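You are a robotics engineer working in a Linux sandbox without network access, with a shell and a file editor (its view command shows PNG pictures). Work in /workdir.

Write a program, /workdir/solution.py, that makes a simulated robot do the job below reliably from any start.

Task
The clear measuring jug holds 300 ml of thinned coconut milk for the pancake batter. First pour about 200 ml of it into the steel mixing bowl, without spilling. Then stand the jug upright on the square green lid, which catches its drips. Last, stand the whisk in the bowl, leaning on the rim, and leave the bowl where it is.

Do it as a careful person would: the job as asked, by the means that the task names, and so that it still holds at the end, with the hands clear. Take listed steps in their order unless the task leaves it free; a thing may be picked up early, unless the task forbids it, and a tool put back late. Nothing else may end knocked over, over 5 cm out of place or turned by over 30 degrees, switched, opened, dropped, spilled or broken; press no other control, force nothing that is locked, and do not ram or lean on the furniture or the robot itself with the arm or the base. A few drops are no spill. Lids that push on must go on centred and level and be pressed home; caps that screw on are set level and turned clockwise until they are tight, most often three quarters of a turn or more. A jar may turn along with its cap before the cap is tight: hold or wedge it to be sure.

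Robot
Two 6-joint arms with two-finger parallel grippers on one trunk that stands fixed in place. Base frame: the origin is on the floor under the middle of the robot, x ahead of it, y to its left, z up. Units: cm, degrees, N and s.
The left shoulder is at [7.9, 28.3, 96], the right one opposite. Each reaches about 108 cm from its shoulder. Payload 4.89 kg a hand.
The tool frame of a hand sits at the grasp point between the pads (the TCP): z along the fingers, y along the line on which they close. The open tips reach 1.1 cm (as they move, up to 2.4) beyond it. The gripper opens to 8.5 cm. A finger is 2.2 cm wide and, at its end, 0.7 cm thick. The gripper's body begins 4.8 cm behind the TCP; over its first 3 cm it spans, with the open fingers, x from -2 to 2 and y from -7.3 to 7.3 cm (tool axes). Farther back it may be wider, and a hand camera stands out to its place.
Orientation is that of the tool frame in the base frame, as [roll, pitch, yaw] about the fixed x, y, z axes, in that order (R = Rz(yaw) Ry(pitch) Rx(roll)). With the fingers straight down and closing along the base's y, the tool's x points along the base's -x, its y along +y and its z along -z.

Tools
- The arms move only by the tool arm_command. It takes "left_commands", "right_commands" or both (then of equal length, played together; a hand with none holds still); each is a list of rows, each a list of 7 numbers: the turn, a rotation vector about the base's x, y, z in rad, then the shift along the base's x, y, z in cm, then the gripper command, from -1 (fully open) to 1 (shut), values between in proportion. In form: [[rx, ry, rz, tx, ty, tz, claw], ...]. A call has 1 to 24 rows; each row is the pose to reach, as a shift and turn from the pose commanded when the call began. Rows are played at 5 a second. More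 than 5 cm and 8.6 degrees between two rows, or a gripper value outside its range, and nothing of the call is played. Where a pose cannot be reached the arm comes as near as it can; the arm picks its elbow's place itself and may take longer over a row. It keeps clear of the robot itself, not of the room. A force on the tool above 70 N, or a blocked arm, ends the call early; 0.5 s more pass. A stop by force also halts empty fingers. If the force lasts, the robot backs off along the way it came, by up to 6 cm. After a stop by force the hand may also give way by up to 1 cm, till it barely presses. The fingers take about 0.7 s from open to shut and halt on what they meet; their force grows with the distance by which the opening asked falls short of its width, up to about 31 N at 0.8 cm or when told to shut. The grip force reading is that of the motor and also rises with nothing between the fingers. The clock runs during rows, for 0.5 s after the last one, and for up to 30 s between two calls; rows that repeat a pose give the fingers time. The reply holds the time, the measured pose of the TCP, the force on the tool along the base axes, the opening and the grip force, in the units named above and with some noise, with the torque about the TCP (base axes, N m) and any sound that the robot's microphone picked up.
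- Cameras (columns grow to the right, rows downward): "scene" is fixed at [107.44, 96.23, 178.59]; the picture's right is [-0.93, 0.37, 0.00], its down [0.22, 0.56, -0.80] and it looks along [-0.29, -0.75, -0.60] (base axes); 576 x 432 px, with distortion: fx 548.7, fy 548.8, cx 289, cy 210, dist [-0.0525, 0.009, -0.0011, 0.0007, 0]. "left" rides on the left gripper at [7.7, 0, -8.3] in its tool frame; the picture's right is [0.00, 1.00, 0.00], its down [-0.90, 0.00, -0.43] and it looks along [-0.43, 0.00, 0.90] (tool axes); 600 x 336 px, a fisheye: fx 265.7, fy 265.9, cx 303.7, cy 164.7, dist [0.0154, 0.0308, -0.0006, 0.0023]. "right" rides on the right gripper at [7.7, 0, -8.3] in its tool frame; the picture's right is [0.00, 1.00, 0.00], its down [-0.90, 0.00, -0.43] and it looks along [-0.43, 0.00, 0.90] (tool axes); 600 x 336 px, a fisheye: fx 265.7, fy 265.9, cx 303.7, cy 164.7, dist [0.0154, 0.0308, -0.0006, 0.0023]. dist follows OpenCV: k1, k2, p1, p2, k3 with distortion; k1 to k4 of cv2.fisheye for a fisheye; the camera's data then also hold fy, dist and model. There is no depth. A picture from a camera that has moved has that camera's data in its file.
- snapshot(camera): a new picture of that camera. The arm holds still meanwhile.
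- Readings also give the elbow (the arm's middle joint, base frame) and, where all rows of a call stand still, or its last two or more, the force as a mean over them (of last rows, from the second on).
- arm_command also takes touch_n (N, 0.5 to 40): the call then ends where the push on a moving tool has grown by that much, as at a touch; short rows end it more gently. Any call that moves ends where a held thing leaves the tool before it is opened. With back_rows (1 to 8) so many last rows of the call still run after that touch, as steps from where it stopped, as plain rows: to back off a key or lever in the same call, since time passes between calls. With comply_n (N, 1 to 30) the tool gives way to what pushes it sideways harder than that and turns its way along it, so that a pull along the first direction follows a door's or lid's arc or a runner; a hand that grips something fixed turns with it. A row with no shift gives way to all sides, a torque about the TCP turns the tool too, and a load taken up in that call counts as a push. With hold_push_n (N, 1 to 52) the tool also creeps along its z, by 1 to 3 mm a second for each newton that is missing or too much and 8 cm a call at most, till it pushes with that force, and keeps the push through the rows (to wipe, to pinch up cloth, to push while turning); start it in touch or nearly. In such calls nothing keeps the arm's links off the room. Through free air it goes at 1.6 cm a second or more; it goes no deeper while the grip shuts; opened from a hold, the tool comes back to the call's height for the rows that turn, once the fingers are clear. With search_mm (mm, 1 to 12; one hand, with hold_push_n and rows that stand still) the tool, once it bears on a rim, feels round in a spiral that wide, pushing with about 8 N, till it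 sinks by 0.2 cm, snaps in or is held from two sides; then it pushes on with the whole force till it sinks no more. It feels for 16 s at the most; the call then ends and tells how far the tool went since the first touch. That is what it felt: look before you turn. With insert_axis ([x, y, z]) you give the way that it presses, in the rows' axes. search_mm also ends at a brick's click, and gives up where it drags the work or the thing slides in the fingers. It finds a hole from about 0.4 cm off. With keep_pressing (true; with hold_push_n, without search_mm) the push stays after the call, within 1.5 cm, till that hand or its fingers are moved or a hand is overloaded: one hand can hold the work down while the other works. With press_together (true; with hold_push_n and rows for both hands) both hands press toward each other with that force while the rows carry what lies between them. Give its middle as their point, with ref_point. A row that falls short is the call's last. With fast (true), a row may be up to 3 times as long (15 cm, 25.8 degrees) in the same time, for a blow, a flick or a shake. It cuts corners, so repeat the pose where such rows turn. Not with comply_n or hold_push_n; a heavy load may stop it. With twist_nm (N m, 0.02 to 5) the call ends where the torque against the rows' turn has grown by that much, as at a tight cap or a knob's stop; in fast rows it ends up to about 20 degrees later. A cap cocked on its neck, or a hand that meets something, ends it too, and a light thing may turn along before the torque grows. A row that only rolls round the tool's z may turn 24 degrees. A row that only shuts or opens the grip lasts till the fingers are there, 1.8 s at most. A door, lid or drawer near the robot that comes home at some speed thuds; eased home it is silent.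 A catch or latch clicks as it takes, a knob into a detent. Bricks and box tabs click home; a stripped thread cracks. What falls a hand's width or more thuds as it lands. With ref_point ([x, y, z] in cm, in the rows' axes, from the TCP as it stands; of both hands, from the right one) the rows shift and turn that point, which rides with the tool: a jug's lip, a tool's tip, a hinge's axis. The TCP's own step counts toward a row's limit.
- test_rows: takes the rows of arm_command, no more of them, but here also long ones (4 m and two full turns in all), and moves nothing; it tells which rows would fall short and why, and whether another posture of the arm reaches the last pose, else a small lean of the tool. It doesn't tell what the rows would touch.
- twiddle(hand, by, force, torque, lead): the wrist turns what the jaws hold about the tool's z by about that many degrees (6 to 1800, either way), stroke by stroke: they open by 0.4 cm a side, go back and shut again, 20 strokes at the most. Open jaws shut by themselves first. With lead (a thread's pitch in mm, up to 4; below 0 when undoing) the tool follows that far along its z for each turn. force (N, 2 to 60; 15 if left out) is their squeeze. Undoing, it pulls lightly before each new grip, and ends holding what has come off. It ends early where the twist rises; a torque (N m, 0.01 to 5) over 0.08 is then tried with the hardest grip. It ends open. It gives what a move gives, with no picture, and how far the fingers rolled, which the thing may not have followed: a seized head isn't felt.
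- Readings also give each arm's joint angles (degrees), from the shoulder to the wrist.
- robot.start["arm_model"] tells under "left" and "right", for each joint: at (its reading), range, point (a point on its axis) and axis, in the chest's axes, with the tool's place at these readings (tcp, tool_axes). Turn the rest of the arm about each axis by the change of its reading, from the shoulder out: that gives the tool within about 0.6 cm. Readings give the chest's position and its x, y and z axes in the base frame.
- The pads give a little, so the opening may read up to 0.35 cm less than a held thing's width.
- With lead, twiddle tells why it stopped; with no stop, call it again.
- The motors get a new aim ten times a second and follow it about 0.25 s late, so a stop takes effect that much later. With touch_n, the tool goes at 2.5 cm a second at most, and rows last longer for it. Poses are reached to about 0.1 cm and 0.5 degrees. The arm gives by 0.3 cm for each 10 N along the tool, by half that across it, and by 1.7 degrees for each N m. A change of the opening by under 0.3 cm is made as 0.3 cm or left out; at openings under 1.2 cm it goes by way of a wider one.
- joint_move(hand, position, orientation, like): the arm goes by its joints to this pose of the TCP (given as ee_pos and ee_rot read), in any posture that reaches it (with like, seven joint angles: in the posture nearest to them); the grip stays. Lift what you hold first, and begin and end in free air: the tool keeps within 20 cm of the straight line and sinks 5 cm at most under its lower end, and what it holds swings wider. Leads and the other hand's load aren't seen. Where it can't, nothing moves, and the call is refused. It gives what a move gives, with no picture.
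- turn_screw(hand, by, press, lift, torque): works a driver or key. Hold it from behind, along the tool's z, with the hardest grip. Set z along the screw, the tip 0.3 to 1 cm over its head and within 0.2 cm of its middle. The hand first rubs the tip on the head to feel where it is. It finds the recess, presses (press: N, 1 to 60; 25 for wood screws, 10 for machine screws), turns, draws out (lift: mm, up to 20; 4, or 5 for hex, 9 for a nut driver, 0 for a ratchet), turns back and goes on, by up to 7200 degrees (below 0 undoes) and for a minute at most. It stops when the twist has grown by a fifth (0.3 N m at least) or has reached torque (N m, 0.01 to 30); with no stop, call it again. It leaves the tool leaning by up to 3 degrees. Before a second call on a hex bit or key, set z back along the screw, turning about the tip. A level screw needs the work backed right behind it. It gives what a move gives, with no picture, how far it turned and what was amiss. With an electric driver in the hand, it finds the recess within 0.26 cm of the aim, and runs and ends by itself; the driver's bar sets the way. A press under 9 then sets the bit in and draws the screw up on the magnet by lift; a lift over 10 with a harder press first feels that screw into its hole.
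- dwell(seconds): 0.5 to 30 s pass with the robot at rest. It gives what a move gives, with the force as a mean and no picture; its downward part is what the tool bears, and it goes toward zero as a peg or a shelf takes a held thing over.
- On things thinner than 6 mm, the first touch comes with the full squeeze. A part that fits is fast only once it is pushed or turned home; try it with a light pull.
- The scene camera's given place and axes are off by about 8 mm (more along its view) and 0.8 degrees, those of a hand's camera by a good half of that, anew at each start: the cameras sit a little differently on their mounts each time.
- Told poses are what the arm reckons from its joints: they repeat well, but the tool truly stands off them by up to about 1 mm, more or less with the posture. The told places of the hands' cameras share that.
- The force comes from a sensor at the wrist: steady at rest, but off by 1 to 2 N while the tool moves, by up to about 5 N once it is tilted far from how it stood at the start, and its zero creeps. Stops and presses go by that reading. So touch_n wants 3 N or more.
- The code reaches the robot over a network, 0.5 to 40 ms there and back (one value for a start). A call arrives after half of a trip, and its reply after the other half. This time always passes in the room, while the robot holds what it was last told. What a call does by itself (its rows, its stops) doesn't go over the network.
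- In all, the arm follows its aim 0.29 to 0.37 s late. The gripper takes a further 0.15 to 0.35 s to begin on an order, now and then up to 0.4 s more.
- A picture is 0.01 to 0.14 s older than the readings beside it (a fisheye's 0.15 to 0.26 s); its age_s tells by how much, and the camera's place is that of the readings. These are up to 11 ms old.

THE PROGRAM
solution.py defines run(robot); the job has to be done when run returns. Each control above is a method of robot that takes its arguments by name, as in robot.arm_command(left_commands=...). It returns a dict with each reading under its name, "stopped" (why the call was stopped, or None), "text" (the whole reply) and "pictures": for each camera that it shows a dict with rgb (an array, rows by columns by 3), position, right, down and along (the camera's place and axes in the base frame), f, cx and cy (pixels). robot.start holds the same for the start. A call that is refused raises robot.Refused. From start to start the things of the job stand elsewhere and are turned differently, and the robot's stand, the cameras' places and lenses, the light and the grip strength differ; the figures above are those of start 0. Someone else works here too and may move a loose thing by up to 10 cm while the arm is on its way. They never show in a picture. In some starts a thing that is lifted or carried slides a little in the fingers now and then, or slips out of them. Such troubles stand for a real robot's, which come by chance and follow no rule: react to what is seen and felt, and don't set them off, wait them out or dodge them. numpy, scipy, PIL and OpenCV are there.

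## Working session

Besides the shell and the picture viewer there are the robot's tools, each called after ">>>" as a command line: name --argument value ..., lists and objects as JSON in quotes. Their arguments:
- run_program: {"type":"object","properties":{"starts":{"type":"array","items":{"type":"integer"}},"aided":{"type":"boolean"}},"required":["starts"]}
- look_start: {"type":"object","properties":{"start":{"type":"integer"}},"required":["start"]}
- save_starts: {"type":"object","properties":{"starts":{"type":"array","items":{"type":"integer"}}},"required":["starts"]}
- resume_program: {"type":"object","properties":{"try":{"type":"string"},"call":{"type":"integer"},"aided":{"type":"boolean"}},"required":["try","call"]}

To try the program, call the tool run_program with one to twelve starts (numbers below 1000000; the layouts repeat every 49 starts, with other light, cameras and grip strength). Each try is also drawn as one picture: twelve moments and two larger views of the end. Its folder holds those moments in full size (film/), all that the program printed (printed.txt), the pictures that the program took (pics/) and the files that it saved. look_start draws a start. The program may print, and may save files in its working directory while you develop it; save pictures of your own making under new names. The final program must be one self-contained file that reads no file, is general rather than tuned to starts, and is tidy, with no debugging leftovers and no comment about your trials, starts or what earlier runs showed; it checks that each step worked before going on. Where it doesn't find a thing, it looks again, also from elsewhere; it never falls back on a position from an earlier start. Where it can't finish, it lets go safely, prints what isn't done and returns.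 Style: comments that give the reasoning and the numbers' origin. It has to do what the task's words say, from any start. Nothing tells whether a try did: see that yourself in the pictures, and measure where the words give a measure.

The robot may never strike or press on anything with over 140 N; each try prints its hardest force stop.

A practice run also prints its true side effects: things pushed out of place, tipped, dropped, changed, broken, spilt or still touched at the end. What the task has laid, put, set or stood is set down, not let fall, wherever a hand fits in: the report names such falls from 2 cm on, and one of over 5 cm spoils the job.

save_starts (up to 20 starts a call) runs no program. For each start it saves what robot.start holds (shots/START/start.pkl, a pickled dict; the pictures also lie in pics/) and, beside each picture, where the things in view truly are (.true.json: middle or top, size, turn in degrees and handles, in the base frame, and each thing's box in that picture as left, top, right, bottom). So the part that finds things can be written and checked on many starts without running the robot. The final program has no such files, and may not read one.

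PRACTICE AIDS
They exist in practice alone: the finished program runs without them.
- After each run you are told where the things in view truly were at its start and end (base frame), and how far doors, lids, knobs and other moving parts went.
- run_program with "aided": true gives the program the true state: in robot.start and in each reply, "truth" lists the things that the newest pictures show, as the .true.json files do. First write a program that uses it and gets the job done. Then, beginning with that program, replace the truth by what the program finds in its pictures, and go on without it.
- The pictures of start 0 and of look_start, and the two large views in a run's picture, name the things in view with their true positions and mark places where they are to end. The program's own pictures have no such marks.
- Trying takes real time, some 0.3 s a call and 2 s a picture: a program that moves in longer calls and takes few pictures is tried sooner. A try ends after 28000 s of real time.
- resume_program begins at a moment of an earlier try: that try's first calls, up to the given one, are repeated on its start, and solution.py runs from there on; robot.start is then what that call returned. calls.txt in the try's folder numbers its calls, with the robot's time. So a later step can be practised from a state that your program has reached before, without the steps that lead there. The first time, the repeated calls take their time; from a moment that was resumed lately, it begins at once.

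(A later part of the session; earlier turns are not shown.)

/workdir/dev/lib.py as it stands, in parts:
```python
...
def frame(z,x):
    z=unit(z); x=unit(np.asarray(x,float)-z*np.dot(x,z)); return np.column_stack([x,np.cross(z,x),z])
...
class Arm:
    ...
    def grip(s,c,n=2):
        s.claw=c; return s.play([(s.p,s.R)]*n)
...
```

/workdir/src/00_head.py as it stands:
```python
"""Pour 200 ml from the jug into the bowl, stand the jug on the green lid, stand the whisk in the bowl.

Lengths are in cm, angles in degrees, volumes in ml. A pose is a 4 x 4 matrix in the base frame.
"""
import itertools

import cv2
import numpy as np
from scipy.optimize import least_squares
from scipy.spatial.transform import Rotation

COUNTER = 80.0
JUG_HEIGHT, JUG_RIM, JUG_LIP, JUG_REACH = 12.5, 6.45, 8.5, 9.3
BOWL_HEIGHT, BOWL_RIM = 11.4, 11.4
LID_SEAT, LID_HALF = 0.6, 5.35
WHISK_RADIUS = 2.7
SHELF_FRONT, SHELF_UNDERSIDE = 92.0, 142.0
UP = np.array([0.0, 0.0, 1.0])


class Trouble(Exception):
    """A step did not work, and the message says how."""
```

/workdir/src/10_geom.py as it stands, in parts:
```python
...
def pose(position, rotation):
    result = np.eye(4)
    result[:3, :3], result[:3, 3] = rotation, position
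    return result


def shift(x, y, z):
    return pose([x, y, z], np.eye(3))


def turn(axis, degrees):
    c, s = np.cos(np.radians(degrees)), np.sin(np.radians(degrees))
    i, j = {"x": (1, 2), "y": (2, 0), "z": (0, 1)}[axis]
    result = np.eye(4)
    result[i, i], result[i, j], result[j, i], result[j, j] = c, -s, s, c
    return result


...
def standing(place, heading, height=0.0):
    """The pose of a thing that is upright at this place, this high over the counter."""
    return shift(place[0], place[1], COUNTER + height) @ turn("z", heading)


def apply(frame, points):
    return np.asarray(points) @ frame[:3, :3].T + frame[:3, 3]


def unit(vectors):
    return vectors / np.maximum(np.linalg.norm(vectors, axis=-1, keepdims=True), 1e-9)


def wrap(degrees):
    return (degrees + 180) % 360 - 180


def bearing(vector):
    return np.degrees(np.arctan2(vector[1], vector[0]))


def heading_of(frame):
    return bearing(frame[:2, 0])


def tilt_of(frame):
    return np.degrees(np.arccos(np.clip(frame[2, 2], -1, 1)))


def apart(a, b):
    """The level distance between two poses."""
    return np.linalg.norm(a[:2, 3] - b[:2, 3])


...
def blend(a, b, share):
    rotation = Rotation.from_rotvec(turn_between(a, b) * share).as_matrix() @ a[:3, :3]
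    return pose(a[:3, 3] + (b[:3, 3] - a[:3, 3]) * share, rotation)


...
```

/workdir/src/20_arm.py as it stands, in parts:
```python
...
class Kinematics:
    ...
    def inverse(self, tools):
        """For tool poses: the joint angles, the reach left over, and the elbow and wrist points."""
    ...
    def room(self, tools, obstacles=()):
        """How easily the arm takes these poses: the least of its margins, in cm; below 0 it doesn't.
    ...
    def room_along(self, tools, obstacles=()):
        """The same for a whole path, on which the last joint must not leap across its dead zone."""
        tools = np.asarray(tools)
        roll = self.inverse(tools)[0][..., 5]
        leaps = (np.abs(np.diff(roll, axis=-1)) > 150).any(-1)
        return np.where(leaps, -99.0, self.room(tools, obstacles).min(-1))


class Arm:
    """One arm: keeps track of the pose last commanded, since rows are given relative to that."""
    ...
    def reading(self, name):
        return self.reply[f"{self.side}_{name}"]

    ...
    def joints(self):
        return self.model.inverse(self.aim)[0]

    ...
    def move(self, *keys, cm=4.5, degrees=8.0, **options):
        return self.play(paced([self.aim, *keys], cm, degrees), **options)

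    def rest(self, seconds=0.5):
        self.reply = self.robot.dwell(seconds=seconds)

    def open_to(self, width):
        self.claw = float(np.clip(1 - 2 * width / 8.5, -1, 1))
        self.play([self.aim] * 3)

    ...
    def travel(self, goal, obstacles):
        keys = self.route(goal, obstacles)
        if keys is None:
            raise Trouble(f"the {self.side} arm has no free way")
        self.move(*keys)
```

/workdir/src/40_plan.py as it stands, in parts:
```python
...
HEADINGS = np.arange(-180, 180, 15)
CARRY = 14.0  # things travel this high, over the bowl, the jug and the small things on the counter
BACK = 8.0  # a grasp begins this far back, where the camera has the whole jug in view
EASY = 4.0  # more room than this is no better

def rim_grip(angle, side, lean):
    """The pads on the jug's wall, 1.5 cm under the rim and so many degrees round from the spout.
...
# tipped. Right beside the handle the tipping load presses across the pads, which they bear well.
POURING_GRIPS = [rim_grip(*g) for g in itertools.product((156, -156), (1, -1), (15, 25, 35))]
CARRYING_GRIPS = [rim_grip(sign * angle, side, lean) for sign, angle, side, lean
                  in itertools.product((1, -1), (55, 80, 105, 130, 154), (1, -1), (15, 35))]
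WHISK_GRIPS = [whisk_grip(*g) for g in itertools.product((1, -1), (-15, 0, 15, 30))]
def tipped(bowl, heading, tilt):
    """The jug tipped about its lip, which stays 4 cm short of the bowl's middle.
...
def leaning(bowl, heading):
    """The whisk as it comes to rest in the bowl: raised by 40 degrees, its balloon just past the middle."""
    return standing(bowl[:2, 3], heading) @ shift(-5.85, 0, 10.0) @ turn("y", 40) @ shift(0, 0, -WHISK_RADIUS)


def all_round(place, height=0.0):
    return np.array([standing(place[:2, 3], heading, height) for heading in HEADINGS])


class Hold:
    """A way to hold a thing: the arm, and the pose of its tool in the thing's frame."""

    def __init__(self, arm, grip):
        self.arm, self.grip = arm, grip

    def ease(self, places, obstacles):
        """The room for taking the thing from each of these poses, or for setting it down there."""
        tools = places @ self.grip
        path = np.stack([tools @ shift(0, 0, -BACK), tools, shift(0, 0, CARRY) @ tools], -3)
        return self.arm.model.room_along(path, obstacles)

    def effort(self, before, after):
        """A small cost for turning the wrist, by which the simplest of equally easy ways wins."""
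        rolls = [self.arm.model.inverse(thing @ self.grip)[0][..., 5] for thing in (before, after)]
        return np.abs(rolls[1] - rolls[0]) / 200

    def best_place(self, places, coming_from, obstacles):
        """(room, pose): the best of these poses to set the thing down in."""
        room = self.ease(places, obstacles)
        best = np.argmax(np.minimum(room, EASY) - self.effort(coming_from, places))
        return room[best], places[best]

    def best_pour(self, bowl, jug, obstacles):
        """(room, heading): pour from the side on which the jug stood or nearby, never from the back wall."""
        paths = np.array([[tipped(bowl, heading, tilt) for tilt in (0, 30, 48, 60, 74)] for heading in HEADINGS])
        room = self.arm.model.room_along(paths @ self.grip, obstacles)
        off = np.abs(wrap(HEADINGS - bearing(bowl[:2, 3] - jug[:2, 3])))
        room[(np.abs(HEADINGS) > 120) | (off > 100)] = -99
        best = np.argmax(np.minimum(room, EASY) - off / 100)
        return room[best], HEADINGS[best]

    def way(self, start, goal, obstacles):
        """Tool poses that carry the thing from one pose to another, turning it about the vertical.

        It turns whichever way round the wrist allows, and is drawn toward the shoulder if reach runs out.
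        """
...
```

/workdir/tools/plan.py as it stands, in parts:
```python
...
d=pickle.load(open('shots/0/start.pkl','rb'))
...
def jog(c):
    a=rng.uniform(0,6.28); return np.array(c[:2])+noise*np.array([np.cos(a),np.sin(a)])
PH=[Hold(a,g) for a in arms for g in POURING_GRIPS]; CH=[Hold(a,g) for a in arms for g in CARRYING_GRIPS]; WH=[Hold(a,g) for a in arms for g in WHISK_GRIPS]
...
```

```bash
cd /workdir; cat > /tmp/a.py <<'E'
import sys; sys.argv=['x']
exec(open('tools/plan.py').read().split('for st in range(49)')[0])
B=standing((93.2,25.1),0); ob=[(*B[:2,3],11.5,11.5)]
J=standing((86.3,-10.1),3)
h=PH[11]
a=shift(0,0,CARRY)@J; b=tipped(B,75,0)
for s in np.linspace(0,1,6):
    T=blend(a,b,s)@h.grip; print(h.arm.model.room(T,ob).round(1),h.arm.model.inverse(T)[0].round(),h.arm.model.inverse(T)[1].round(1))
for bx in ((104,33),(100.4,24.6),(98.8,23.8),(96.6,20.3),(85,9),(83,48),(96,42),(108,20)):
  B=standing(bx,0); ob=[(*B[:2,3],11.5,11.5)]; print(bx)
  for hd in range(45,181,15):
    P=np.array([shift(0,0,3)@tipped(B,hd,35)]+[tipped(B,hd,t) for t in (35,48,60,74)])
    print('  ',hd,' '.join(f'{h.arm.model.room_along(P@h.grip,ob):5.1f}' for h in PH[:12]))
E
python /tmp/a.py
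```

```text
7.5 [ 23.  46.  51. 130.  73. 143.] 8.1
5.6 [ 23.  45.  55. 134.  81. 155.] 9.3
1.7 [ 23.  44.  56. 136.  89. 167.] 9.6
-2.0 [ 22.  45.  55. 135.  97. 178.] 9.1
0.4 [  21.   47.   51.  131.  104. -171.] 7.9
4.3 [  19.   50.   45.  124.  111. -159.] 6.1
(104, 33)
   45 -26.0 -27.6 -28.7 -19.1 -16.4 -13.8 -33.0 -35.7 -37.7 -21.5 -16.4 -10.9
   60 -23.3 -25.9 -28.1 -13.4  -9.7  -6.4 -31.2 -34.7 -37.5 -17.1 -99.0 -99.0
   75 -19.5 -23.2 -26.4  -5.6  -3.3 -99.0 -28.2 -32.5 -36.2 -99.0  -6.3  -2.1
   90 -17.3 -21.9 -26.2  -3.1 -99.0 -99.0 -23.8 -29.2 -33.7 -11.5  -8.1  -5.1
   105 -18.2 -23.0 -27.7  -4.5  -1.7   1.7 -22.3 -25.9 -30.0 -13.2 -10.7  -8.6
   120 -18.9 -23.6 -28.3  -6.5  -3.5  -1.7 -21.1 -23.8 -26.9 -14.9 -13.5 -12.3
   135 -19.4 -23.6 -28.0  -8.9  -6.4  -4.7 -19.6 -21.2 -23.2 -16.6 -16.1 -15.8
   150 -19.6 -23.1 -26.9 -11.4  -9.6  -8.6 -18.0 -18.6 -19.4 -17.9 -18.4 -19.1
   165 -19.5 -22.2 -25.1 -13.7 -12.7 -12.4 -16.3 -16.0 -16.0 -18.9 -20.3 -21.9
   180 -19.1 -20.8 -22.7 -15.9 -15.6 -15.8 -14.2 -13.2 -12.7 -19.5 -21.7 -24.2
(100.4, 24.6)
   45 -22.9 -24.8 -26.2 -15.0 -12.0  -9.4 -30.2 -33.1 -35.4 -17.8 -12.5  -6.8
   60 -19.8 -22.8 -25.3  -8.8  -4.5  -4.4 -28.0 -31.7 -34.8 -99.0 -99.0  -1.9
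   75 -15.7 -19.7 -23.3  -1.3  -3.2 -99.0 -24.6 -29.2 -33.1  -8.3  -4.3  -1.7
   90 -15.4 -20.1 -24.6 -99.0 -99.0  -1.3 -20.7 -25.3 -30.2  -9.8  -6.7  -4.0
   105 -16.2 -21.0 -25.7  -2.8   0.6   3.0 -19.7 -23.0 -26.6 -11.5  -9.4  -7.6
   120 -16.8 -21.3 -26.0  -5.0  -2.1   0.0 -18.3 -20.6 -23.4 -13.2 -12.1 -11.2
   135 -17.2 -21.2 -25.4  -7.4  -5.2  -3.7 -16.8 -18.0 -19.5 -14.8 -14.6 -14.7
   150 -17.3 -20.5 -24.0  -9.9  -8.4  -7.6 -15.1 -15.4 -15.9 -16.0 -16.8 -17.8
   165 -17.1 -19.4 -22.0 -12.2 -11.4 -11.3 -13.2 -12.7 -12.5 -16.8 -18.5 -20.4
   180 -16.5 -17.9 -19.5 -14.3 -14.2 -14.6 -11.1  -9.9  -9.2 -17.3 -19.8 -22.5
(98.8, 23.8)
   45 -21.4 -23.4 -24.9 -13.4 -10.4  -7.8 -28.7 -31.7 -34.0 -16.3 -11.0  -5.3
   60 -18.3 -21.3 -23.9  -7.2  -2.8  -4.5 -26.5 -30.2 -33.3 -99.0 -99.0  -0.4
   75 -14.2 -18.3 -21.9  -1.4  -3.2 -99.0 -23.0 -27.7 -31.6  -7.0  -3.1   0.4
   90 -14.1 -18.8 -23.3 -99.0 -99.0  -1.2 -19.3 -23.8 -28.6  -8.5  -5.5  -2.8
   105 -14.9 -19.7 -24.4  -1.7   1.8   3.2 -18.3 -21.5 -25.1 -10.3  -8.2  -6.4
   120 -15.5 -20.0 -24.6  -3.7  -1.7   1.2 -16.9 -19.2 -21.9 -12.0 -10.9 -10.0
   135 -15.9 -19.8 -24.0  -6.2  -4.0  -2.5 -15.4 -16.5 -18.0 -13.5 -13.4 -13.5
   150 -16.0 -19.2 -22.6  -8.6  -7.1  -6.4 -13.7 -13.9 -14.4 -14.7 -15.5 -16.6
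   165 -15.8 -18.0 -20.6 -10.9 -10.2 -10.0 -11.8 -11.2 -11.0 -15.5 -17.3 -19.2
   180 -15.1 -16.5 -18.0 -13.0 -12.9 -13.3  -9.7  -8.4  -7.6 -15.9 -18.5 -21.2
(96.6, 20.3)
   45 -19.6 -21.8 -23.4 -11.2  -8.1  -5.4 -27.1 -30.1 -32.6 -14.3  -8.9  -3.1
   60 -16.4 -19.6 -22.3  -4.7  -1.9  -4.9 -24.7 -28.5 -31.8 -99.0 -99.0   1.5
   75 -12.1 -16.4 -20.4  -1.6  -2.9 -99.0 -21.0 -25.8 -29.8  -5.9  -2.2   1.2
   90 -12.9 -17.7 -22.2 -99.0  -2.5  -0.4 -17.9 -21.7 -26.7  -7.5  -4.6  -2.1
   105 -13.7 -18.5 -23.2  -0.5   2.5   3.8 -16.7 -19.9 -23.4  -9.2  -7.3  -5.7
   120 -14.2 -18.7 -23.3  -2.8   0.0   2.0 -15.3 -17.4 -20.0 -10.9  -9.9  -9.3
   135 -14.6 -18.4 -22.5  -5.2  -3.1  -1.7 -13.8 -14.8 -16.1 -12.4 -12.4 -12.7
   150 -14.6 -17.7 -21.0  -7.6  -6.3  -5.6 -12.1 -12.1 -12.5 -13.5 -14.5 -15.7
   165 -14.4 -16.5 -18.9  -9.9  -9.3  -9.2 -10.1  -9.4  -9.1 -14.3 -16.1 -18.2
   180 -13.7 -14.8 -16.3 -11.9 -12.0 -12.4  -8.0  -6.5  -5.7 -14.6 -17.3 -20.2
(85, 9)
   45 -10.7 -13.4 -15.7  -1.7   0.2  -2.8 -18.5 -21.9 -24.8  -4.4 -99.0 -99.0
   60  -6.9 -10.7 -14.0  -0.5  -3.2 -99.0 -15.4 -19.7 -23.3 -99.0   1.1   4.6
   75  -5.7 -10.3 -14.7  -1.4 -99.0  -2.6 -11.1 -16.2 -20.7   0.1   3.4   6.3
   90  -6.4 -11.3 -15.9  -1.2   0.6   2.2 -10.2 -13.6 -17.3  -1.7   0.8   2.8
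   105  -7.0 -11.7 -16.3   3.9   5.0   5.9  -8.8 -11.3 -14.3  -3.2  -1.8  -1.7
   120  -7.4 -11.5 -15.8   2.9   5.4   7.0  -7.2  -8.7 -10.5  -4.7  -4.4  -4.3
   135  -7.6 -10.9 -14.6   0.5   2.2   3.2  -5.5  -5.9  -6.6  -6.0  -6.6  -7.4
   150  -7.4  -9.9 -12.7  -1.9  -1.7  -0.6  -3.7  -3.2  -3.1  -6.9  -8.4 -10.1
   165  -6.8  -8.4 -10.2  -4.0  -3.7  -3.9  -1.7  -0.4   0.3  -7.4  -9.8 -12.3
   180  -5.9  -6.5  -7.4  -5.7  -6.2  -6.9   0.6   2.5   3.8  -7.5 -10.7 -14.0
(83, 48)
   45  -7.2  -8.0  -8.4  -2.2   0.0   2.4 -13.0 -15.0 -16.4  -3.8   0.3   5.0
   60  -5.2  -7.0  -8.5   2.4   4.6   2.0 -12.0 -14.8 -16.9  -0.4   1.7   0.2
   75  -2.3  -5.1  -7.6   3.0   0.1  -2.9 -10.0 -13.5 -16.4 -99.0 -99.0  -2.6
   90   1.6  -2.3  -5.7  -0.6  -3.3 -99.0  -6.8 -11.1 -14.7 -99.0   1.7   4.7
   105   1.7  -3.0  -7.4  -1.3 -99.0  -1.8  -3.3  -7.5 -12.0   2.6   4.6   7.3
   120   1.0  -3.8  -8.4  -0.3   1.3   2.8  -2.2  -5.5  -9.0   3.3   3.6   4.7
   135   0.6  -4.0  -8.6   4.6   5.7   6.5  -1.7  -3.1  -5.9   3.3   3.6   4.6
   150   0.3  -3.7  -7.9   6.2   7.7   6.9   0.6  -2.8  -4.9   2.8   3.0   2.9
   165   0.2  -3.0  -6.5   6.2   6.6   5.7   2.7   1.0  -2.6   1.7   0.9  -0.1
   180   0.5  -1.8  -4.5   5.7   5.6   3.9   4.6   5.3   2.1   0.8  -1.7  -2.7
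(96, 42)
   45 -18.7 -19.9 -20.6 -12.9 -10.4  -7.9 -25.2 -27.5 -29.2 -14.8 -10.2  -5.0
   60 -16.4 -18.6 -20.3  -7.7  -4.6  -1.8 -23.8 -26.9 -29.4 -10.9  -5.4  -2.3
   75 -13.0 -16.3 -19.1  -1.7  -2.1  -5.0 -21.3 -25.2 -28.5 -99.0 -99.0   2.1
   90  -9.2 -13.6 -17.7  -1.6 -99.0 -99.0 -17.6 -22.4 -26.4  -3.1   0.5   3.9
   105 -10.1 -14.9 -19.4 -99.0  -2.0  -0.0 -14.8 -18.6 -23.3  -4.7  -1.9   0.5
   120 -10.8 -15.6 -20.3   1.5   2.9   4.1 -13.6 -16.7 -20.1  -6.4  -4.6  -3.1
   135 -11.3 -15.7 -20.3   0.0   2.7   4.7 -12.2 -14.2 -16.6  -8.1  -7.2  -6.7
   150 -11.6 -15.4 -19.4  -2.4  -0.4   0.9 -10.6 -11.5 -12.7  -9.5  -9.6 -10.0
   165 -11.6 -14.6 -17.8  -4.9  -3.6  -2.9  -8.8  -8.8  -9.1 -10.6 -11.7 -12.9
   180 -11.3 -13.3 -15.7  -7.1  -6.5  -6.5  -6.9  -6.1  -5.7 -11.3 -13.3 -15.4
(108, 20)
   45 -30.5 -32.6 -34.2 -22.2 -19.1 -16.4 -38.1 -41.2 -43.6 -25.2 -19.7 -14.0
   60 -27.3 -30.4 -33.1 -15.6 -10.7  -5.0 -35.7 -39.6 -42.9 -99.0 -99.0  -9.4
   75 -23.0 -27.2 -31.0  -8.4 -99.0 -99.0 -32.1 -36.9 -41.0 -16.3 -12.4  -9.0
   90 -23.3 -28.0 -32.6 -99.0 -99.0  -2.8 -28.5 -32.8 -37.9 -17.9 -14.9 -12.3
   105 -24.1 -28.9 -33.7 -11.1  -7.8  -5.2 -27.4 -30.7 -34.2 -19.6 -17.6 -16.0
   120 -24.8 -29.2 -33.8 -13.3 -10.5  -8.5 -26.1 -28.3 -30.9 -21.4 -20.3 -19.6
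   135 -25.2 -29.1 -33.2 -15.7 -13.7 -12.3 -24.6 -25.7 -27.1 -22.9 -22.8 -23.0
   150 -25.3 -28.4 -31.7 -18.2 -16.8 -16.1 -23.0 -23.1 -23.6 -24.1 -25.0 -26.1
   165 -25.1 -27.2 -29.7 -20.5 -19.9 -19.8 -21.1 -20.5 -20.3 -24.9 -26.7 -28.7
   180 -24.4 -25.7 -27.1 -22.5 -22.6 -23.0 -18.9 -17.6 -16.9 -25.3 -27.9 -30.7
```

```bash
cd /workdir; cat > /tmp/a.py <<'E'
import sys; sys.argv=['x']
exec(open('tools/plan.py').read().split('for st in range(49)')[0])
def opts(h,paths,ob):
    T=paths@h.grip; return h.arm.model.room_along(T,ob),h.arm.model.inverse(T[:,0])[0][:,5]
def visit(h,places):
    inward=unit((h.arm.model.base-places[:,:3,3])*[1,1,0]); up=places.copy(); up[:,:3,3]+=inward*3.5+UP*CARRY
    return np.stack([up,shift(0,0,4)@places,places,places@h.grip@shift(0,0,-8)@np.linalg.inv(h.grip)],1)
def link(rolls,o): return np.where(np.abs(rolls[:,None]-o[1])<=150,o[0],-99).max(1)
for name,leans in (('top',(0,12,24,35)),('top40',(0,12,24,33,42)),('both',(-35,-24,-12,0,12,24,35))):
  H=[Hold(a,rim_grip(*g)) for a in arms for g in itertools.product((156,-156),(1,-1),leans)]
  res=[]
  for st in range(49):
    th={}
    for c in ('scene','left','right'):
        for t in json.load(open(f'shots/{st}/pics/000_{c}.true.json'))['things']: th.setdefault(t['name'],t)
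    j=th['measuring jug']; J=standing(jog(j['centre']),j['yaw']+180)@shift(.35,0,0); B=standing(jog(th['steel mixing bowl']['centre']),0); L=standing(jog(th['green tub lid']['centre']),0)
    ob=[(*B[:2,3],11.5,11.5)]
    hs=np.arange(-130,131,10)
    P=np.array([[shift(0,0,3)@tipped(B,hd,35)]+[tipped(B,hd,t) for t in (35,48,60,74)] for hd in hs])
    best=np.full(4,-99.)
    for h in H:
        po=opts(h,P,ob); li=opts(h,visit(h,all_round(L,.6)),ob); tk=opts(h,visit(h,J[None]),ob)
        pl=(np.minimum(po[0],link(po[1],li)),po[1])
        best=np.maximum(best,[po[0].max(),pl[0].max(),min(tk[0][0],link(tk[1],po)[0]),min(tk[0][0],link(tk[1],pl)[0])])
    res.append(best)
  res=np.array(res); print(name,(res>.5).sum(0),res.min(0).round(1)); print(np.where(res[:,3]<=.5)[0],np.where(res[:,1]<=.5)[0], np.sort(res[:,0])[:6].round(1))
E
python /tmp/a.py; python -c "
import pickle;d=pickle.load(open('/workdir/shots/0/start.pkl','rb'));print(d['arm_model']['left']['range'])"
```

```text
top [49 47 29 25] [  2.3  -0.1 -12.2 -12.2]
[ 0  1  2  5  6  8 11 12 14 15 18 21 22 23 27 30 31 32 35 36 38 41 43 46] [21 36] [2.3 4.  4.  4.8 5.3 5.3]
top40 [49 49 30 26] [  3.9   1.8 -10.7 -10.7]
[ 0  1  2  5  6  8 11 12 14 15 18 22 23 27 30 31 32 35 36 38 43 46 47] [] [3.9 5.4 5.5 5.6 6.  6.5]
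both [49 49 39 37] [  2.7   0.6 -12.2 -12.2]
[ 6 12 15 22 27 30 31 35 36 38 43 46] [] [2.7 4.3 5.3 5.5 6.  6.2]
[[-170.0, 170.0], [-95.0, 112.0], [0.0, 0.0], [2.0, 164.0], [-66.0, 273.0], [-170.0, 170.0], [-175.0, 175.0]]
```

```bash
cd /workdir; python - <<'E'
import pickle,numpy as np
L=[];R=[]
for s in range(49):
    d=pickle.load(open(f'shots/{s}/start.pkl','rb')); L.append(d['left_ee_pos']+d['left_ee_rot']); R.append(d['right_ee_pos']+d['right_ee_rot'])
L=np.array(L);R=np.array(R)
print(L.min(0),L.max(0)); print(R.min(0),R.max(0)); print(np.c_[L[:,:3],L[:,5],R[:,:3],R[:,5]].round()[:20])
print(d.keys()); print({k:v for k,v in d['pictures']['left'].items() if k!='rgb'})
E
```

```text
[  37.31   10.57  114.59 -180.     -0.2  -180.  ] [5.9640e+01 4.4520e+01 1.2537e+02 1.8000e+02 1.0000e-01 1.8000e+02]
[ 3.7130e+01 -6.3720e+01  1.1596e+02 -1.8000e+02 -1.0000e-01 -1.8000e+02] [ 58.56  -7.23 125.45 180.     0.2  180.  ]
[[  53.   35.  116.  180.   39.  -59.  117.  180.]
 [  53.   20.  121. -180.   55.  -23.  116.  180.]
 [  51.   24.  122. -180.   45.  -15.  120. -180.]
 [  47.   31.  122. -180.   53.  -18.  116. -180.]
 [  46.   32.  118. -180.   39.  -56.  120. -180.]
 [  46.   13.  120.  180.   50.  -25.  120.  180.]
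 [  45.   34.  122. -180.   46.  -11.  119.  180.]
 [  48.   28.  117. -180.   46.  -11.  122.  180.]
 [  51.   24.  119.  180.   45.  -15.  123.  180.]
 [  49.   28.  119. -180.   46.  -12.  118. -180.]
 [  52.   29.  120. -180.   53.  -19.  120. -180.]
 [  37.   11.  125. -180.   45.  -16.  122. -180.]
 [  47.   31.  124. -180.   38.   -8.  125. -180.]
 [  54.   16.  115.  180.   50.  -26.  119. -180.]
 [  49.   28.  120. -180.   46.  -12.  120. -180.]
 [  55.   35.  119.  180.   46.  -11.  116.  180.]
 [  49.   27.  118.  180.   45.  -16.  125. -180.]
 [  53.   19.  115. -180.   52.  -21.  120. -180.]
 [  43.   19.  123. -180.   44.  -19.  124. -180.]
 [  50.   25.  117.  180.   38.   -9.  123.  180.]]
dict_keys(['stopped', 'text', 'time', 'left_ee_pos', 'left_ee_rot', 'left_wrist_force', 'left_ft_torque', 'left_gripper_width', 'left_grip_force', 'left_joint angles', 'left_elbow', 'right_ee_pos', 'right_ee_rot', 'right_wrist_force', 'right_ft_torque', 'right_gripper_width', 'right_grip_force', 'right_joint angles', 'right_elbow', 'chest position', 'chest axes', 'pictures', 'arm_model'])
{'position': array([ 42.88,  24.24, 130.9 ]), 'right': array([0.0035, 1.    , 0.0016]), 'down': array([ 0.9023, -0.0038,  0.4312]), 'along': array([ 4.312e-01, -1.000e-04, -9.023e-01]), 'f': 265.7, 'cx': 303.7, 'cy': 164.7, 'fy': 265.9, 'dist': array([ 0.0154,  0.0308, -0.0006,  0.0023]), 'model': 'fisheye', 'age_s': 0.179}
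```

```bash
cd /workdir; python - <<'E'
p='/workdir/src/40_plan.py'; s=open(p).read()
i=s.index('def all_round'); s=s[:i]
s=s.replace("(15, 25, 35))]\nCARRY","(12, 24, 36))]\nCARRY")
s+='''def all_round(place, height=0.0):
    return np.array([standing(place[:2, 3], heading, height) for heading in HEADINGS])


class Options:
    """The ways of doing one step with one hold: paths of the thing, and the room that each leaves the arm."""

    def __init__(self, hold, paths, obstacles, cost=0.0):
        tools = paths @ hold.grip
        self.hold, self.paths, self.cost = hold, paths, cost
        self.room = hold.arm.model.room_along(tools, obstacles)
        self.roll = hold.arm.model.inverse(tools[:, 0])[0][:, 5]

    def after(self, rolls):
        """The room when coming from these angles of the last joint, which can't cross from +175 to -175."""
        return np.where(np.abs(np.subtract.outer(rolls, self.roll)) <= 150, self.room, -99.0)

    def before(self, later):
        """Count no more room than the later step leaves from there."""
        self.room = np.minimum(self.room, later.after(self.roll).max(-1))
        return self

    def merit(self, roll):
        """Among options with room enough, the least turn of the wrist wins."""
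        room = self.after(roll)
        return np.where(room > TIGHT, np.minimum(room, EASY) - self.cost - np.abs(self.roll - roll) / 200, -99.0)

    def best(self):
        """The best path from where the arm is now, or None."""
        merit = self.merit(self.hold.arm.joints[5])
        return self.paths[np.argmax(merit)] if merit.max() > -99 else None


class Hold:
    """A way to hold a thing: the arm, and the pose of its tool in the thing's frame."""

    def __init__(self, arm, grip):
        self.arm, self.grip = arm, grip

    def visits(self, places, obstacles, cost=0.0):
        """Setting the thing down in these poses, or taking it from there.

        A path runs from overhead, a little nearer the shoulder to save reach, straight down the last
        4 cm to the place itself; then comes the empty hand's way back.
        """
        overhead = places.copy()
        overhead[:, :3, 3] += CARRY * UP + 3.5 * unit((self.arm.model.base - places[:, :3, 3]) * [1, 1, 0])
        drawn_back = places @ self.grip @ shift(0, 0, -BACK) @ np.linalg.inv(self.grip)
        return Options(self, np.stack([overhead, shift(0, 0, 4) @ places, places, drawn_back], 1), obstacles, cost)

    def pours(self, bowl, jug, obstacles):
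        """Pouring, best from the side on which the jug stands, and never from the back wall."""
        headings = np.arange(-125, 126, 5)
        paths = np.array([[shift(0, 0, 4) @ tipped(bowl, heading, 30)]
                          + [tipped(bowl, heading, tilt) for tilt in (30, 48, 60, 74)] for heading in headings])
        return Options(self, paths, obstacles, np.abs(wrap(headings - bearing(bowl[:2, 3] - jug[:2, 3]))) / 60)

    def way(self, start, goal, obstacles):
        """Tool poses that carry the thing from one pose to another, turning it about the vertical.

        It turns whichever way round the wrist allows, and is drawn toward the shoulder if reach runs out.
        """
        model, shares = self.arm.model, np.linspace(0, 1, 21)[1:]
        short = wrap(heading_of(goal) - heading_of(start))
        inward = unit((model.base - (start[:3, 3] + goal[:3, 3]) / 2) * [1, 1, 0])
        ends = model.room([start @ self.grip, goal @ self.grip], obstacles).min()
        for drawn, swing in itertools.product((0, 6, 14, 24), (short, short - np.copysign(360, short))):
            unswung = pose(goal[:3, 3], (turn("z", -swing) @ goal)[:3, :3])
            tools = []
            for share in shares:
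                thing = blend(start, unswung, share)
                position = thing[:3, 3] + inward * drawn * np.sin(np.pi * share)
                tools.append(pose(position, (turn("z", swing * share) @ thing)[:3, :3]) @ self.grip)
            if model.room_along([start @ self.grip] + tools, obstacles) >= min(ends - 0.3, TIGHT):
                return tools
        raise Trouble(f"the {self.arm.side} arm has no free way with its load")


def best_taking(onward, place, obstacles):
    """The best way to take a thing so that it can go on, or None. Onward: the next step's options by hold."""
    takings = [later.hold.visits(place[None], obstacles).before(later) for later in onward]
    best = max(takings, key=lambda taking: taking.room[0])
    return best if best.room[0] > TIGHT else None


def stopovers(jug, others, obstacles):
    """Poses to stand the jug in for a new grip: where it stood, or on the way to the job's other things.

    Between them the counter is free, as long as the handle keeps clear of the things themselves.
    """
    here = jug[:2, 3]
    ways = [unit(a[:2, 3] + b[:2, 3] - 2 * here) for a, b in itertools.combinations_with_replacement(others, 2)]
    places = [here] + [here + way * far for way in ways for far in (5, 10, 16, 22)]
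    clear = [min(np.hypot(p[0] - x, p[1] - y) - radius for x, y, radius, _ in obstacles) for p in places]
    places = [p for p, gap in zip(places, clear) if gap > JUG_REACH + 1.5] or [here]
    return np.array([standing(p, heading) for p in places for heading in HEADINGS])


def relays(holds, stops, origin, onward, obstacles):
    """For each hold, the options of standing the jug at a stopover from which another hold can go on."""
    further = np.max([later.hold.visits(stops, obstacles).before(later).room for later in onward], axis=0)
    stops, further = stops[further > TIGHT], further[further > TIGHT]
    if not len(stops):
        raise Trouble("neither arm can reach far enough")
    options = [hold.visits(stops, obstacles, np.linalg.norm(stops[:, :2, 3] - origin[:2, 3], axis=1) / 15)
               for hold in holds]
    for option in options:
        option.room = np.minimum(option.room, further)
    return options
'''
s=s.replace("EASY = 4.0  # more room than this is no better","TIGHT, EASY = 0.5, 4.0  # the least room that will do, and the room beyond which more is no better")
open(p,'w').write(s)
E
cat > src/50_job.py <<'E'

# ---------------------------------------------------------------- the job

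# Where the left camera stands, what it looks at, and which way is down in its picture; the right one
# mirrors this. The three survey views differ in slant and roll, which is what shows a camera's errors.
SURVEY = [((56, 22, 126), (74, 20), 0), ((72, 40, 120), (78, 20), -65), ((68, 2, 120), (78, 24), 60)]
LOOKOUT = ((36, 60, 126), (74, 4), -55)


class Job:
    def __init__(self, robot):
        self.arms = [Arm(robot, side) for side in ("left", "right")]
        self.eyes = Eyes(robot)
        self.place = {}  # where each thing last stood or lay
        self.held, self.hold = None, None

    # ------------------------------------------------------------ looking

    def aim_camera(self, arm, eye, target, down):
        mirror = np.array([1, 1 if arm.side == "left" else -1, 1])
        tool = viewing(eye * mirror, np.r_[target, COUNTER] * mirror, down * mirror[1])
        if not np.allclose(tool, arm.aim, atol=1e-3):
            arm.travel(tool, self.obstacles())

    def park(self, arm):
        self.aim_camera(arm, *LOOKOUT)

    def use(self, arm):
        """Only one arm at a time is over the counter; the other watches from the side."""
        self.park(self.other(arm))

    def other(self, arm):
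        return self.arms[arm is self.arms[0]]

    def look(self, arm):
        arm.rest()  # a picture is up to 0.26 s old, and the arm must have stood still by then
        return self.eyes.view(arm.side, arm.reading("gripper_width"))

    def look_from_all_sides(self, arm):
        other = self.other(arm)
        return [self.look(arm), self.eyes.view(other.side, other.reading("gripper_width")), self.eyes.view("scene")]

    def survey(self):
        views = []
        for arm in self.arms[::-1]:
            self.use(arm)
            for station in SURVEY:
                self.aim_camera(arm, *station)
                views.append(self.look(arm))
        views.append(self.eyes.view("scene"))
        self.eyes.calibrate(views)
        for name in ("bowl", "lid", "jug", "whisk"):
            self.place[name] = self.eyes.find(name, views)

    def update(self, name, views):
        """Find a thing again, near where it was. Returns whether it has stayed there."""
        before = self.place[name]
        self.place[name] = now = self.eyes.find(name, views, before)
        turned = abs(wrap(heading_of(now) - heading_of(before))) if name in ("jug", "whisk") else 0
        return apart(now, before) < 1.5 and turned < 12

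    def obstacles(self, *without):
        """The things on the counter as upright cylinders."""
        shapes = {"bowl": [(0, BOWL_RIM, BOWL_HEIGHT)], "lid": [(0, 7.0, 1.1)],
                  "jug": [(0, 6.7, 13.2), (-8, 1.5, 11.3), (7.5, 1.2, 13.2)],
                  "whisk": [(-12, 2, 2.5), (-7, 2, 2.5), (-2, 2, 3), (4, 2.5, 5), (11, 3.5, 5.4)]}
        return [(*apply(place, [x, 0, 0])[:2], radius, height) for name, place in self.place.items()
                if name not in without and name != self.held for x, radius, height in shapes[name]]

    def holds(self, grips):
        return [Hold(arm, grip) for arm in self.arms for grip in grips]

    # ------------------------------------------------------------ taking and setting down

    def take(self, name, taking):
        """Take a thing up. Returns False if a close look shows that it has been moved."""
        hold, arm = taking.hold, taking.hold.arm
        opening, least, most = GRASPS[name]
        self.use(arm)
        arm.open_to(opening)
        arm.travel(taking.paths[0, 3] @ hold.grip, self.obstacles())
        if not self.update(name, [self.look(arm)]):
            return False
        overhead, above, there, back = hold.visits(self.place[name][None], []).paths[0] @ hold.grip
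        arm.move(back)
        if arm.move(there, cm=0.5, touch_n=8):
            arm.move(back, cm=2)
            raise Trouble(f"the fingers met something on the way to the {name}")
        arm.open_to(0)
        if not least < arm.reading("gripper_width") < most:
            arm.open_to(opening)
            arm.move(back, cm=2)
            raise Trouble(f"the fingers missed the {name}")
        self.held, self.hold = name, Hold(arm, hold.grip)
        arm.move(above, cm=1.5)
        self.see_grip(self.look(arm))
        arm.move(overhead, cm=3)
        return True

    def see_grip(self, view):
        """Measure how the thing really sits in the fingers."""
        seen = self.eyes.find_held(self.held, view, self.carried)
        self.hold.grip = np.linalg.inv(seen) @ self.hold.arm.aim

    @property
    def carried(self):
        return self.hold.arm.aim @ np.linalg.inv(self.hold.grip)

    def carry(self, goal):
        self.hold.arm.move(*self.hold.way(self.carried, goal, self.obstacles()), cm=3.5, degrees=7)

    def lower(self, goal, past):
        """Bring the thing down on its place until it is felt there, let go and draw back."""
        arm, name = self.hold.arm, self.held
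        arm.move(shift(0, 0, 4) @ goal @ self.hold.grip, cm=3)
        self.see_grip(self.look(arm))
        tool = goal @ self.hold.grip
        arm.move(shift(0, 0, 1.2) @ tool, cm=1.5)
        arm.move(shift(0, 0, -past) @ tool, cm=0.25, touch_n=4)
        self.place[name] = goal
        self.held = self.hold = None
        arm.open_to(GRASPS[name][0])
        arm.move(arm.aim @ shift(0, 0, -BACK), cm=2)

    def set_down(self, options):
        path = options.best()
        if path is None:
            raise Trouble(f"there is no place in reach for the {self.held}")
        self.carry(path[0])
        self.lower(path[2], 0.6)

    def stopover(self, holds, onward):
        stops = stopovers(self.place["jug"], [self.place[n] for n in ("bowl", "lid", "whisk")], self.obstacles("jug"))
        return relays(holds, stops, self.place["jug"], onward, self.obstacles("jug"))

    def fetch_jug(self, onward):
        """Take the jug in a hold with which it can go on; if it stands badly for that, first stand it better."""
        for _ in range(6):
            obstacles = self.obstacles("jug")
            taking = best_taking(onward(), self.place["jug"], obstacles)
            if taking:
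                if self.take("jug", taking):
                    return
                continue
            takings = [hold.visits(self.place["jug"][None], obstacles) for hold in self.holds(CARRYING_GRIPS)]
            takings = [taking for taking in takings if taking.room[0] > TIGHT]
            if not takings:
                raise Trouble("the jug is out of reach")
            options = self.stopover([taking.hold for taking in takings], onward())
            for taking, option in zip(takings, options):
                option.room = np.minimum(option.room, taking.room[0])
            taking, option = max(zip(takings, options), key=lambda pair: pair[1].merit(pair[0].roll[0]).max())
            if self.take("jug", taking):
                self.set_down(option)
                self.update("jug", [self.look(taking.hold.arm)])
        raise Trouble("the jug could not be taken")

    # ------------------------------------------------------------ the three steps

    def onto_lid(self, hold):
        return hold.visits(all_round(self.place["lid"], LID_SEAT), self.obstacles("jug", "lid"))

    def pouring(self, holds):
        """The options for pouring, if possible only those from which the lid can be reached as well."""
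        def pours():
            return [hold.pours(self.place["bowl"], self.place["jug"], self.obstacles("jug")) for hold in holds]

        through = [option.before(self.onto_lid(option.hold)) for option in pours()]
        return through if max(option.room.max() for option in through) > TIGHT else pours()

    def pour(self):
        self.fetch_jug(lambda: self.pouring(self.holds(POURING_GRIPS)))
        arm = self.hold.arm
        path = self.pouring([self.hold])[0].best()
        if path is None:
            raise Trouble("the bowl is out of reach")
        self.carry(path[0])
        self.update("bowl", self.look_from_all_sides(arm))
        heading = heading_of(path[0])
        def tip(*tilts, **kw):
            arm.move(*[tipped(self.place["bowl"], heading, t) @ self.hold.grip for t in tilts], **kw)
        tip(30, 42, cm=2, degrees=4)
        self.eyes.tag='v0'; self.see_grip(self.look(arm))
        for tilt in (61, 66):
            tip(48, 52, cm=2, degrees=4); tip(56, tilt, degrees=0.7); arm.rest(4)
            self.eyes.tag=f'at{tilt}'; self.look_from_all_sides(arm)
            tip(56, 48, 42, degrees=4); arm.rest(1)
            self.eyes.tag=f'v{tilt}'; self.see_grip(self.look(arm))
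        self.eyes.tag=''
        tip(30, degrees=4); arm.move(path[0] @ self.hold.grip)

    def stand_jug(self):
        def onward():
            return [self.onto_lid(hold) for hold in self.holds(CARRYING_GRIPS)]

        if self.held and self.onto_lid(self.hold).best() is None:
            arm = self.hold.arm
            self.set_down(self.stopover([self.hold], onward())[0])
            self.update("jug", [self.look(arm)])
        if not self.held:
            self.fetch_jug(onward)
        arm = self.hold.arm
        path = self.onto_lid(self.hold).best()
        beside = shift(*(9 * unit((path[2] - path[2] @ self.hold.grip)[:3, 3] * [1, 1, 0]))) @ path[0]
        self.carry(beside if arm.model.room(beside @ self.hold.grip, self.obstacles()) > TIGHT else path[0])
        self.update("lid", self.look_from_all_sides(arm))
        self.set_down(self.onto_lid(self.hold))
        self.update("jug", [self.look(arm)])

    def into_bowl(self, hold):
        return hold.visits(np.array([leaning(self.place["bowl"], heading) for heading in HEADINGS]),
                           self.obstacles("bowl", "whisk"))

    def stand_whisk(self):
        for _ in range(3):
            taking = best_taking([self.into_bowl(hold) for hold in self.holds(WHISK_GRIPS)],
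                                 self.place["whisk"], self.obstacles("whisk"))
            if taking is None:
                raise Trouble("the whisk is out of reach")
            self.use(taking.hold.arm)
            arm = taking.hold.arm
            B = self.place["bowl"][:3, 3]; eye = B + 30 * UP + unit((arm.model.base - B) * [1, 1, 0]) * 8
            for dn in (0, 40, -40):
                T = viewing(eye, B, dn)
                if arm.model.room(T, self.obstacles()) > 0:
                    arm.travel(T, self.obstacles()); self.eyes.tag = 'bowltop'; self.look(arm); self.eyes.tag = ''; break
            if self.take("whisk", taking):
                break
        arm = self.hold.arm
        self.carry(self.into_bowl(self.hold).best()[0])
        self.update("bowl", self.look_from_all_sides(arm))
        path = self.into_bowl(self.hold).best()
        self.carry(path[0])
        self.lower(path[2], 0.0)
        self.eyes.tag = 'end'; self.look_from_all_sides(arm)


GRASPS = {"jug": (2.5, 0.2, 1.0), "whisk": (4.5, 1.5, 2.4)}


def run(robot):
    job = Job(robot)
    try:
        job.survey()
        job.pour()
        job.stand_jug()
        job.stand_whisk()
        for arm in job.arms:
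            job.park(arm)
    except Trouble as trouble:
        print("TROUBLE", trouble)
    finally:
        job.eyes.save()
E
cat >> src/40_plan.py <<'E'


def viewing(eye, target, down):
    """The tool pose whose camera looks from the eye at the target, with that heading down in its picture."""
    along = unit(np.subtract(target, eye))
    right = unit(np.cross(turn("z", down)[:3, 0], along))
    mount = shift(7.7, 0, -8.3) @ turn("y", -25.5) @ turn("z", 90)  # from the camera's data
    return pose(eye, np.column_stack([right, np.cross(along, right), along])) @ np.linalg.inv(mount)
E
cat > dev/eyes_aided.py <<'E'
import pickle, inspect
NAMES={'jug':'measuring jug','bowl':'steel mixing bowl','lid':'green tub lid','whisk':'whisk'}
class Eyes:
    def __init__(s,robot): s.robot=robot; s.log=[]; s.tag=''; s.known={}
    def view(s,camera,opening=None):
        r=s.robot.snapshot(camera=camera); t=r['truth']; t=t['things'] if isinstance(t,dict) else t
        t={x['name']:x for x in t}
        for k,v in t.items():
            if k in NAMES.values() and k in s.known and np.linalg.norm(np.subtract(v['centre'],s.known[k]['centre']))>.3 and k in('steel mixing bowl','green tub lid'): print('MOVED',k,s.known[k]['centre'],v['centre'],len(s.log))
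        s.known.update(t)
        v=dict(camera=camera,pic=r['pictures'][camera],opening=opening,truth=dict(s.known),fresh=list(t),tag=s.tag,stack=[f.function for f in inspect.stack()[1:6]]); s.log.append(v); return v
    def calibrate(s,views): pass
    def find(s,name,views,near=None):
        views[0].setdefault('find',[]).append(name)
        t=s.known[NAMES[name]]; P=standing(t['centre'],t['yaw'],t['foot_top_z'][0]-80)
        if name=='jug': P=P@turn('z',180)@shift(.35,0,0)
        if near is not None and apart(P,near)>.6: print('ELSEWHERE',name,(P-near)[:2,3].round(1),round(wrap(heading_of(P)-heading_of(near))),len(s.log))
        return P
    def find_held(s,name,view,guess):
        view['held']=(name,guess); t=s.known[NAMES[name]]
        c=apply(guess,[-.35,0,6.3] if name=='jug' else [0,0,2.7]); print('held',name,s.tag,(t['centre']-c).round(1),t['tilt'],round(tilt_of(guess)),round(wrap(t['yaw']+180*(name=='jug')-heading_of(guess))),view['opening'])
        return guess
    def save(s): pickle.dump(s.log,open('views.pkl','wb'))
E
cat > tools/fake.py <<'E'
"""dry run of the job with a fake robot: kinematics and logic only"""
import sys,json,pickle,time,traceback
src=''.join(open(f'/workdir/src/{f}').read() for f in ('00_head.py','10_geom.py','20_arm.py','40_plan.py','50_job.py')); exec(src)
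NAMES={'jug':'measuring jug','bowl':'steel mixing bowl','lid':'green tub lid','whisk':'whisk'}
class Robot:
    def __init__(s,st):
        s.start=pickle.load(open(f'/workdir/shots/{st}/start.pkl','rb')); s.r=dict(s.start); s.t=0; s.calls=0; s.minroom=99
    def arm_command(s,left_commands=None,right_commands=None,**kw):
        side='left' if left_commands else 'right'; rows=np.array(left_commands or right_commands); s.t+=len(rows)*.2+.5; s.calls+=1
        d=np.diff(np.r_[np.zeros((1,7)),rows],axis=0); assert np.linalg.norm(d[:,3:6],axis=1).max()<=5 and np.linalg.norm(d[:,:3],axis=1).max()<=.15
        arm=[a for a in job.arms if a.side==side][0]
        T=[pose(arm.aim[:3,3]+r[3:6],Rotation.from_rotvec(r[:3]).as_matrix()@arm.aim[:3,:3]) for r in rows]
        s.minroom=min(s.minroom,float(arm.model.room_along([arm.aim]+T)))
        s.r=dict(s.r); s.r[side+'_gripper_width']=max((1-rows[-1][6])*4.25,2. if job.stage=='whisk' else .5); s.r['text']=''; s.r['stopped']=None; return s.r
    def dwell(s,seconds): s.t+=seconds; s.calls+=1; return s.r
class Eyes:
    def __init__(s,robot): pass
    def view(s,*a): return None
    def calibrate(s,v): pass
    def find(s,name,views,near=None): return TRUE[name] if near is None else near
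    def find_held(s,n,v,g): return g
rng=np.random.default_rng(int(sys.argv[1]) if len(sys.argv)>1 else 0); noise=float(sys.argv[2]) if len(sys.argv)>2 else 0
def jog(c):
    a=rng.uniform(0,6.28); return np.array(c[:2])+noise*np.array([np.cos(a),np.sin(a)])
_take=Job.take; _lower=Job.lower
def take(s,name,t):
    global o; s.stage=name; o+=f' | {name} {t.hold.arm.side[0].upper()} {t.room[0]:.1f} q6 {t.roll[0]:.0f}'; return _take(s,name,t)
def lower(s,goal,*a):
    global o; o+=f' -> {apart(goal,s.place[s.held]):.0f}cm {wrap(heading_of(goal)-heading_of(s.place[s.held])):.0f}'; return _lower(s,goal,*a)
Job.take=take; Job.lower=lower
for st in ([int(x) for x in sys.argv[3:]] or range(49)):
    th={}
    for c in ('scene','left','right'):
        for t in json.load(open(f'/workdir/shots/{st}/pics/000_{c}.true.json'))['things']: th.setdefault(t['name'],t)
    TRUE={k:standing(jog(th[v]['centre']),th[v]['yaw']+rng.uniform(-3,3)*noise) for k,v in NAMES.items()}; TRUE['jug']=TRUE['jug']@turn('z',180)@shift(.35,0,0)
    if apart(TRUE['jug'],TRUE['bowl'])<21 or apart(TRUE['jug'],TRUE['lid'])<16 or min(np.linalg.norm(apply(TRUE['whisk'],[x,0,0])[:2]-TRUE[k][:2,3])-r for x in (-14,-7,0,7,14) for k,r in (('bowl',13),('lid',8),('jug',9)))<0: continue
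    robot=Robot(st); job=Job(robot); job.stage=''; o=''; t0=time.time()
    try:
        job.survey(); job.pour(); job.stand_jug(); job.stand_whisk(); [job.park(a) for a in job.arms]
    except Trouble as e: o+=' !!! '+str(e)+' '+str([f.name for f in traceback.extract_tb(e.__traceback__)][1:])
    print(f'{st:2d} {robot.t:.0f}s {robot.calls} room {robot.minroom:.1f} cpu {time.time()-t0:.1f}'+o)
E
python tools/fake.py
```

```text
Traceback (most recent call last):
  File "/workdir/tools/fake.py", line 39, in <module>
    job.survey(); job.pour(); job.stand_jug(); job.stand_whisk(); [job.park(a) for a in job.arms]
                  ~~~~~~~~^^
  File "<string>", line 604, in pour
  File "<string>", line 585, in fetch_jug
  File "/workdir/tools/fake.py", line 27, in take
    global o; s.stage=name; o+=f' | {name} {t.hold.arm.side[0].upper()} {t.room[0]:.1f} q6 {t.roll[0]:.0f}'; return _take(s,name,t)
                                                                                                                    ~~~~~^^^^^^^^^^
  File "<string>", line 513, in take
  File "<string>", line 263, in travel
  File "<string>", line 237, in move
  File "<string>", line 226, in play
  File "/workdir/tools/fake.py", line 10, in arm_command
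    d=np.diff(np.r_[np.zeros((1,7)),rows],axis=0); assert np.linalg.norm(d[:,3:6],axis=1).max()<=5 and np.linalg.norm(d[:,:3],axis=1).max()<=.15
                                                          ^^^^^^^^^^^^^^^^^^^^^^^^^^^^^^^^^^^^^^^^^^^^^^^^^^^^^^^^^^^^^^^^^^^^^^^^^^^^^^^^^^^^^^
AssertionError
```

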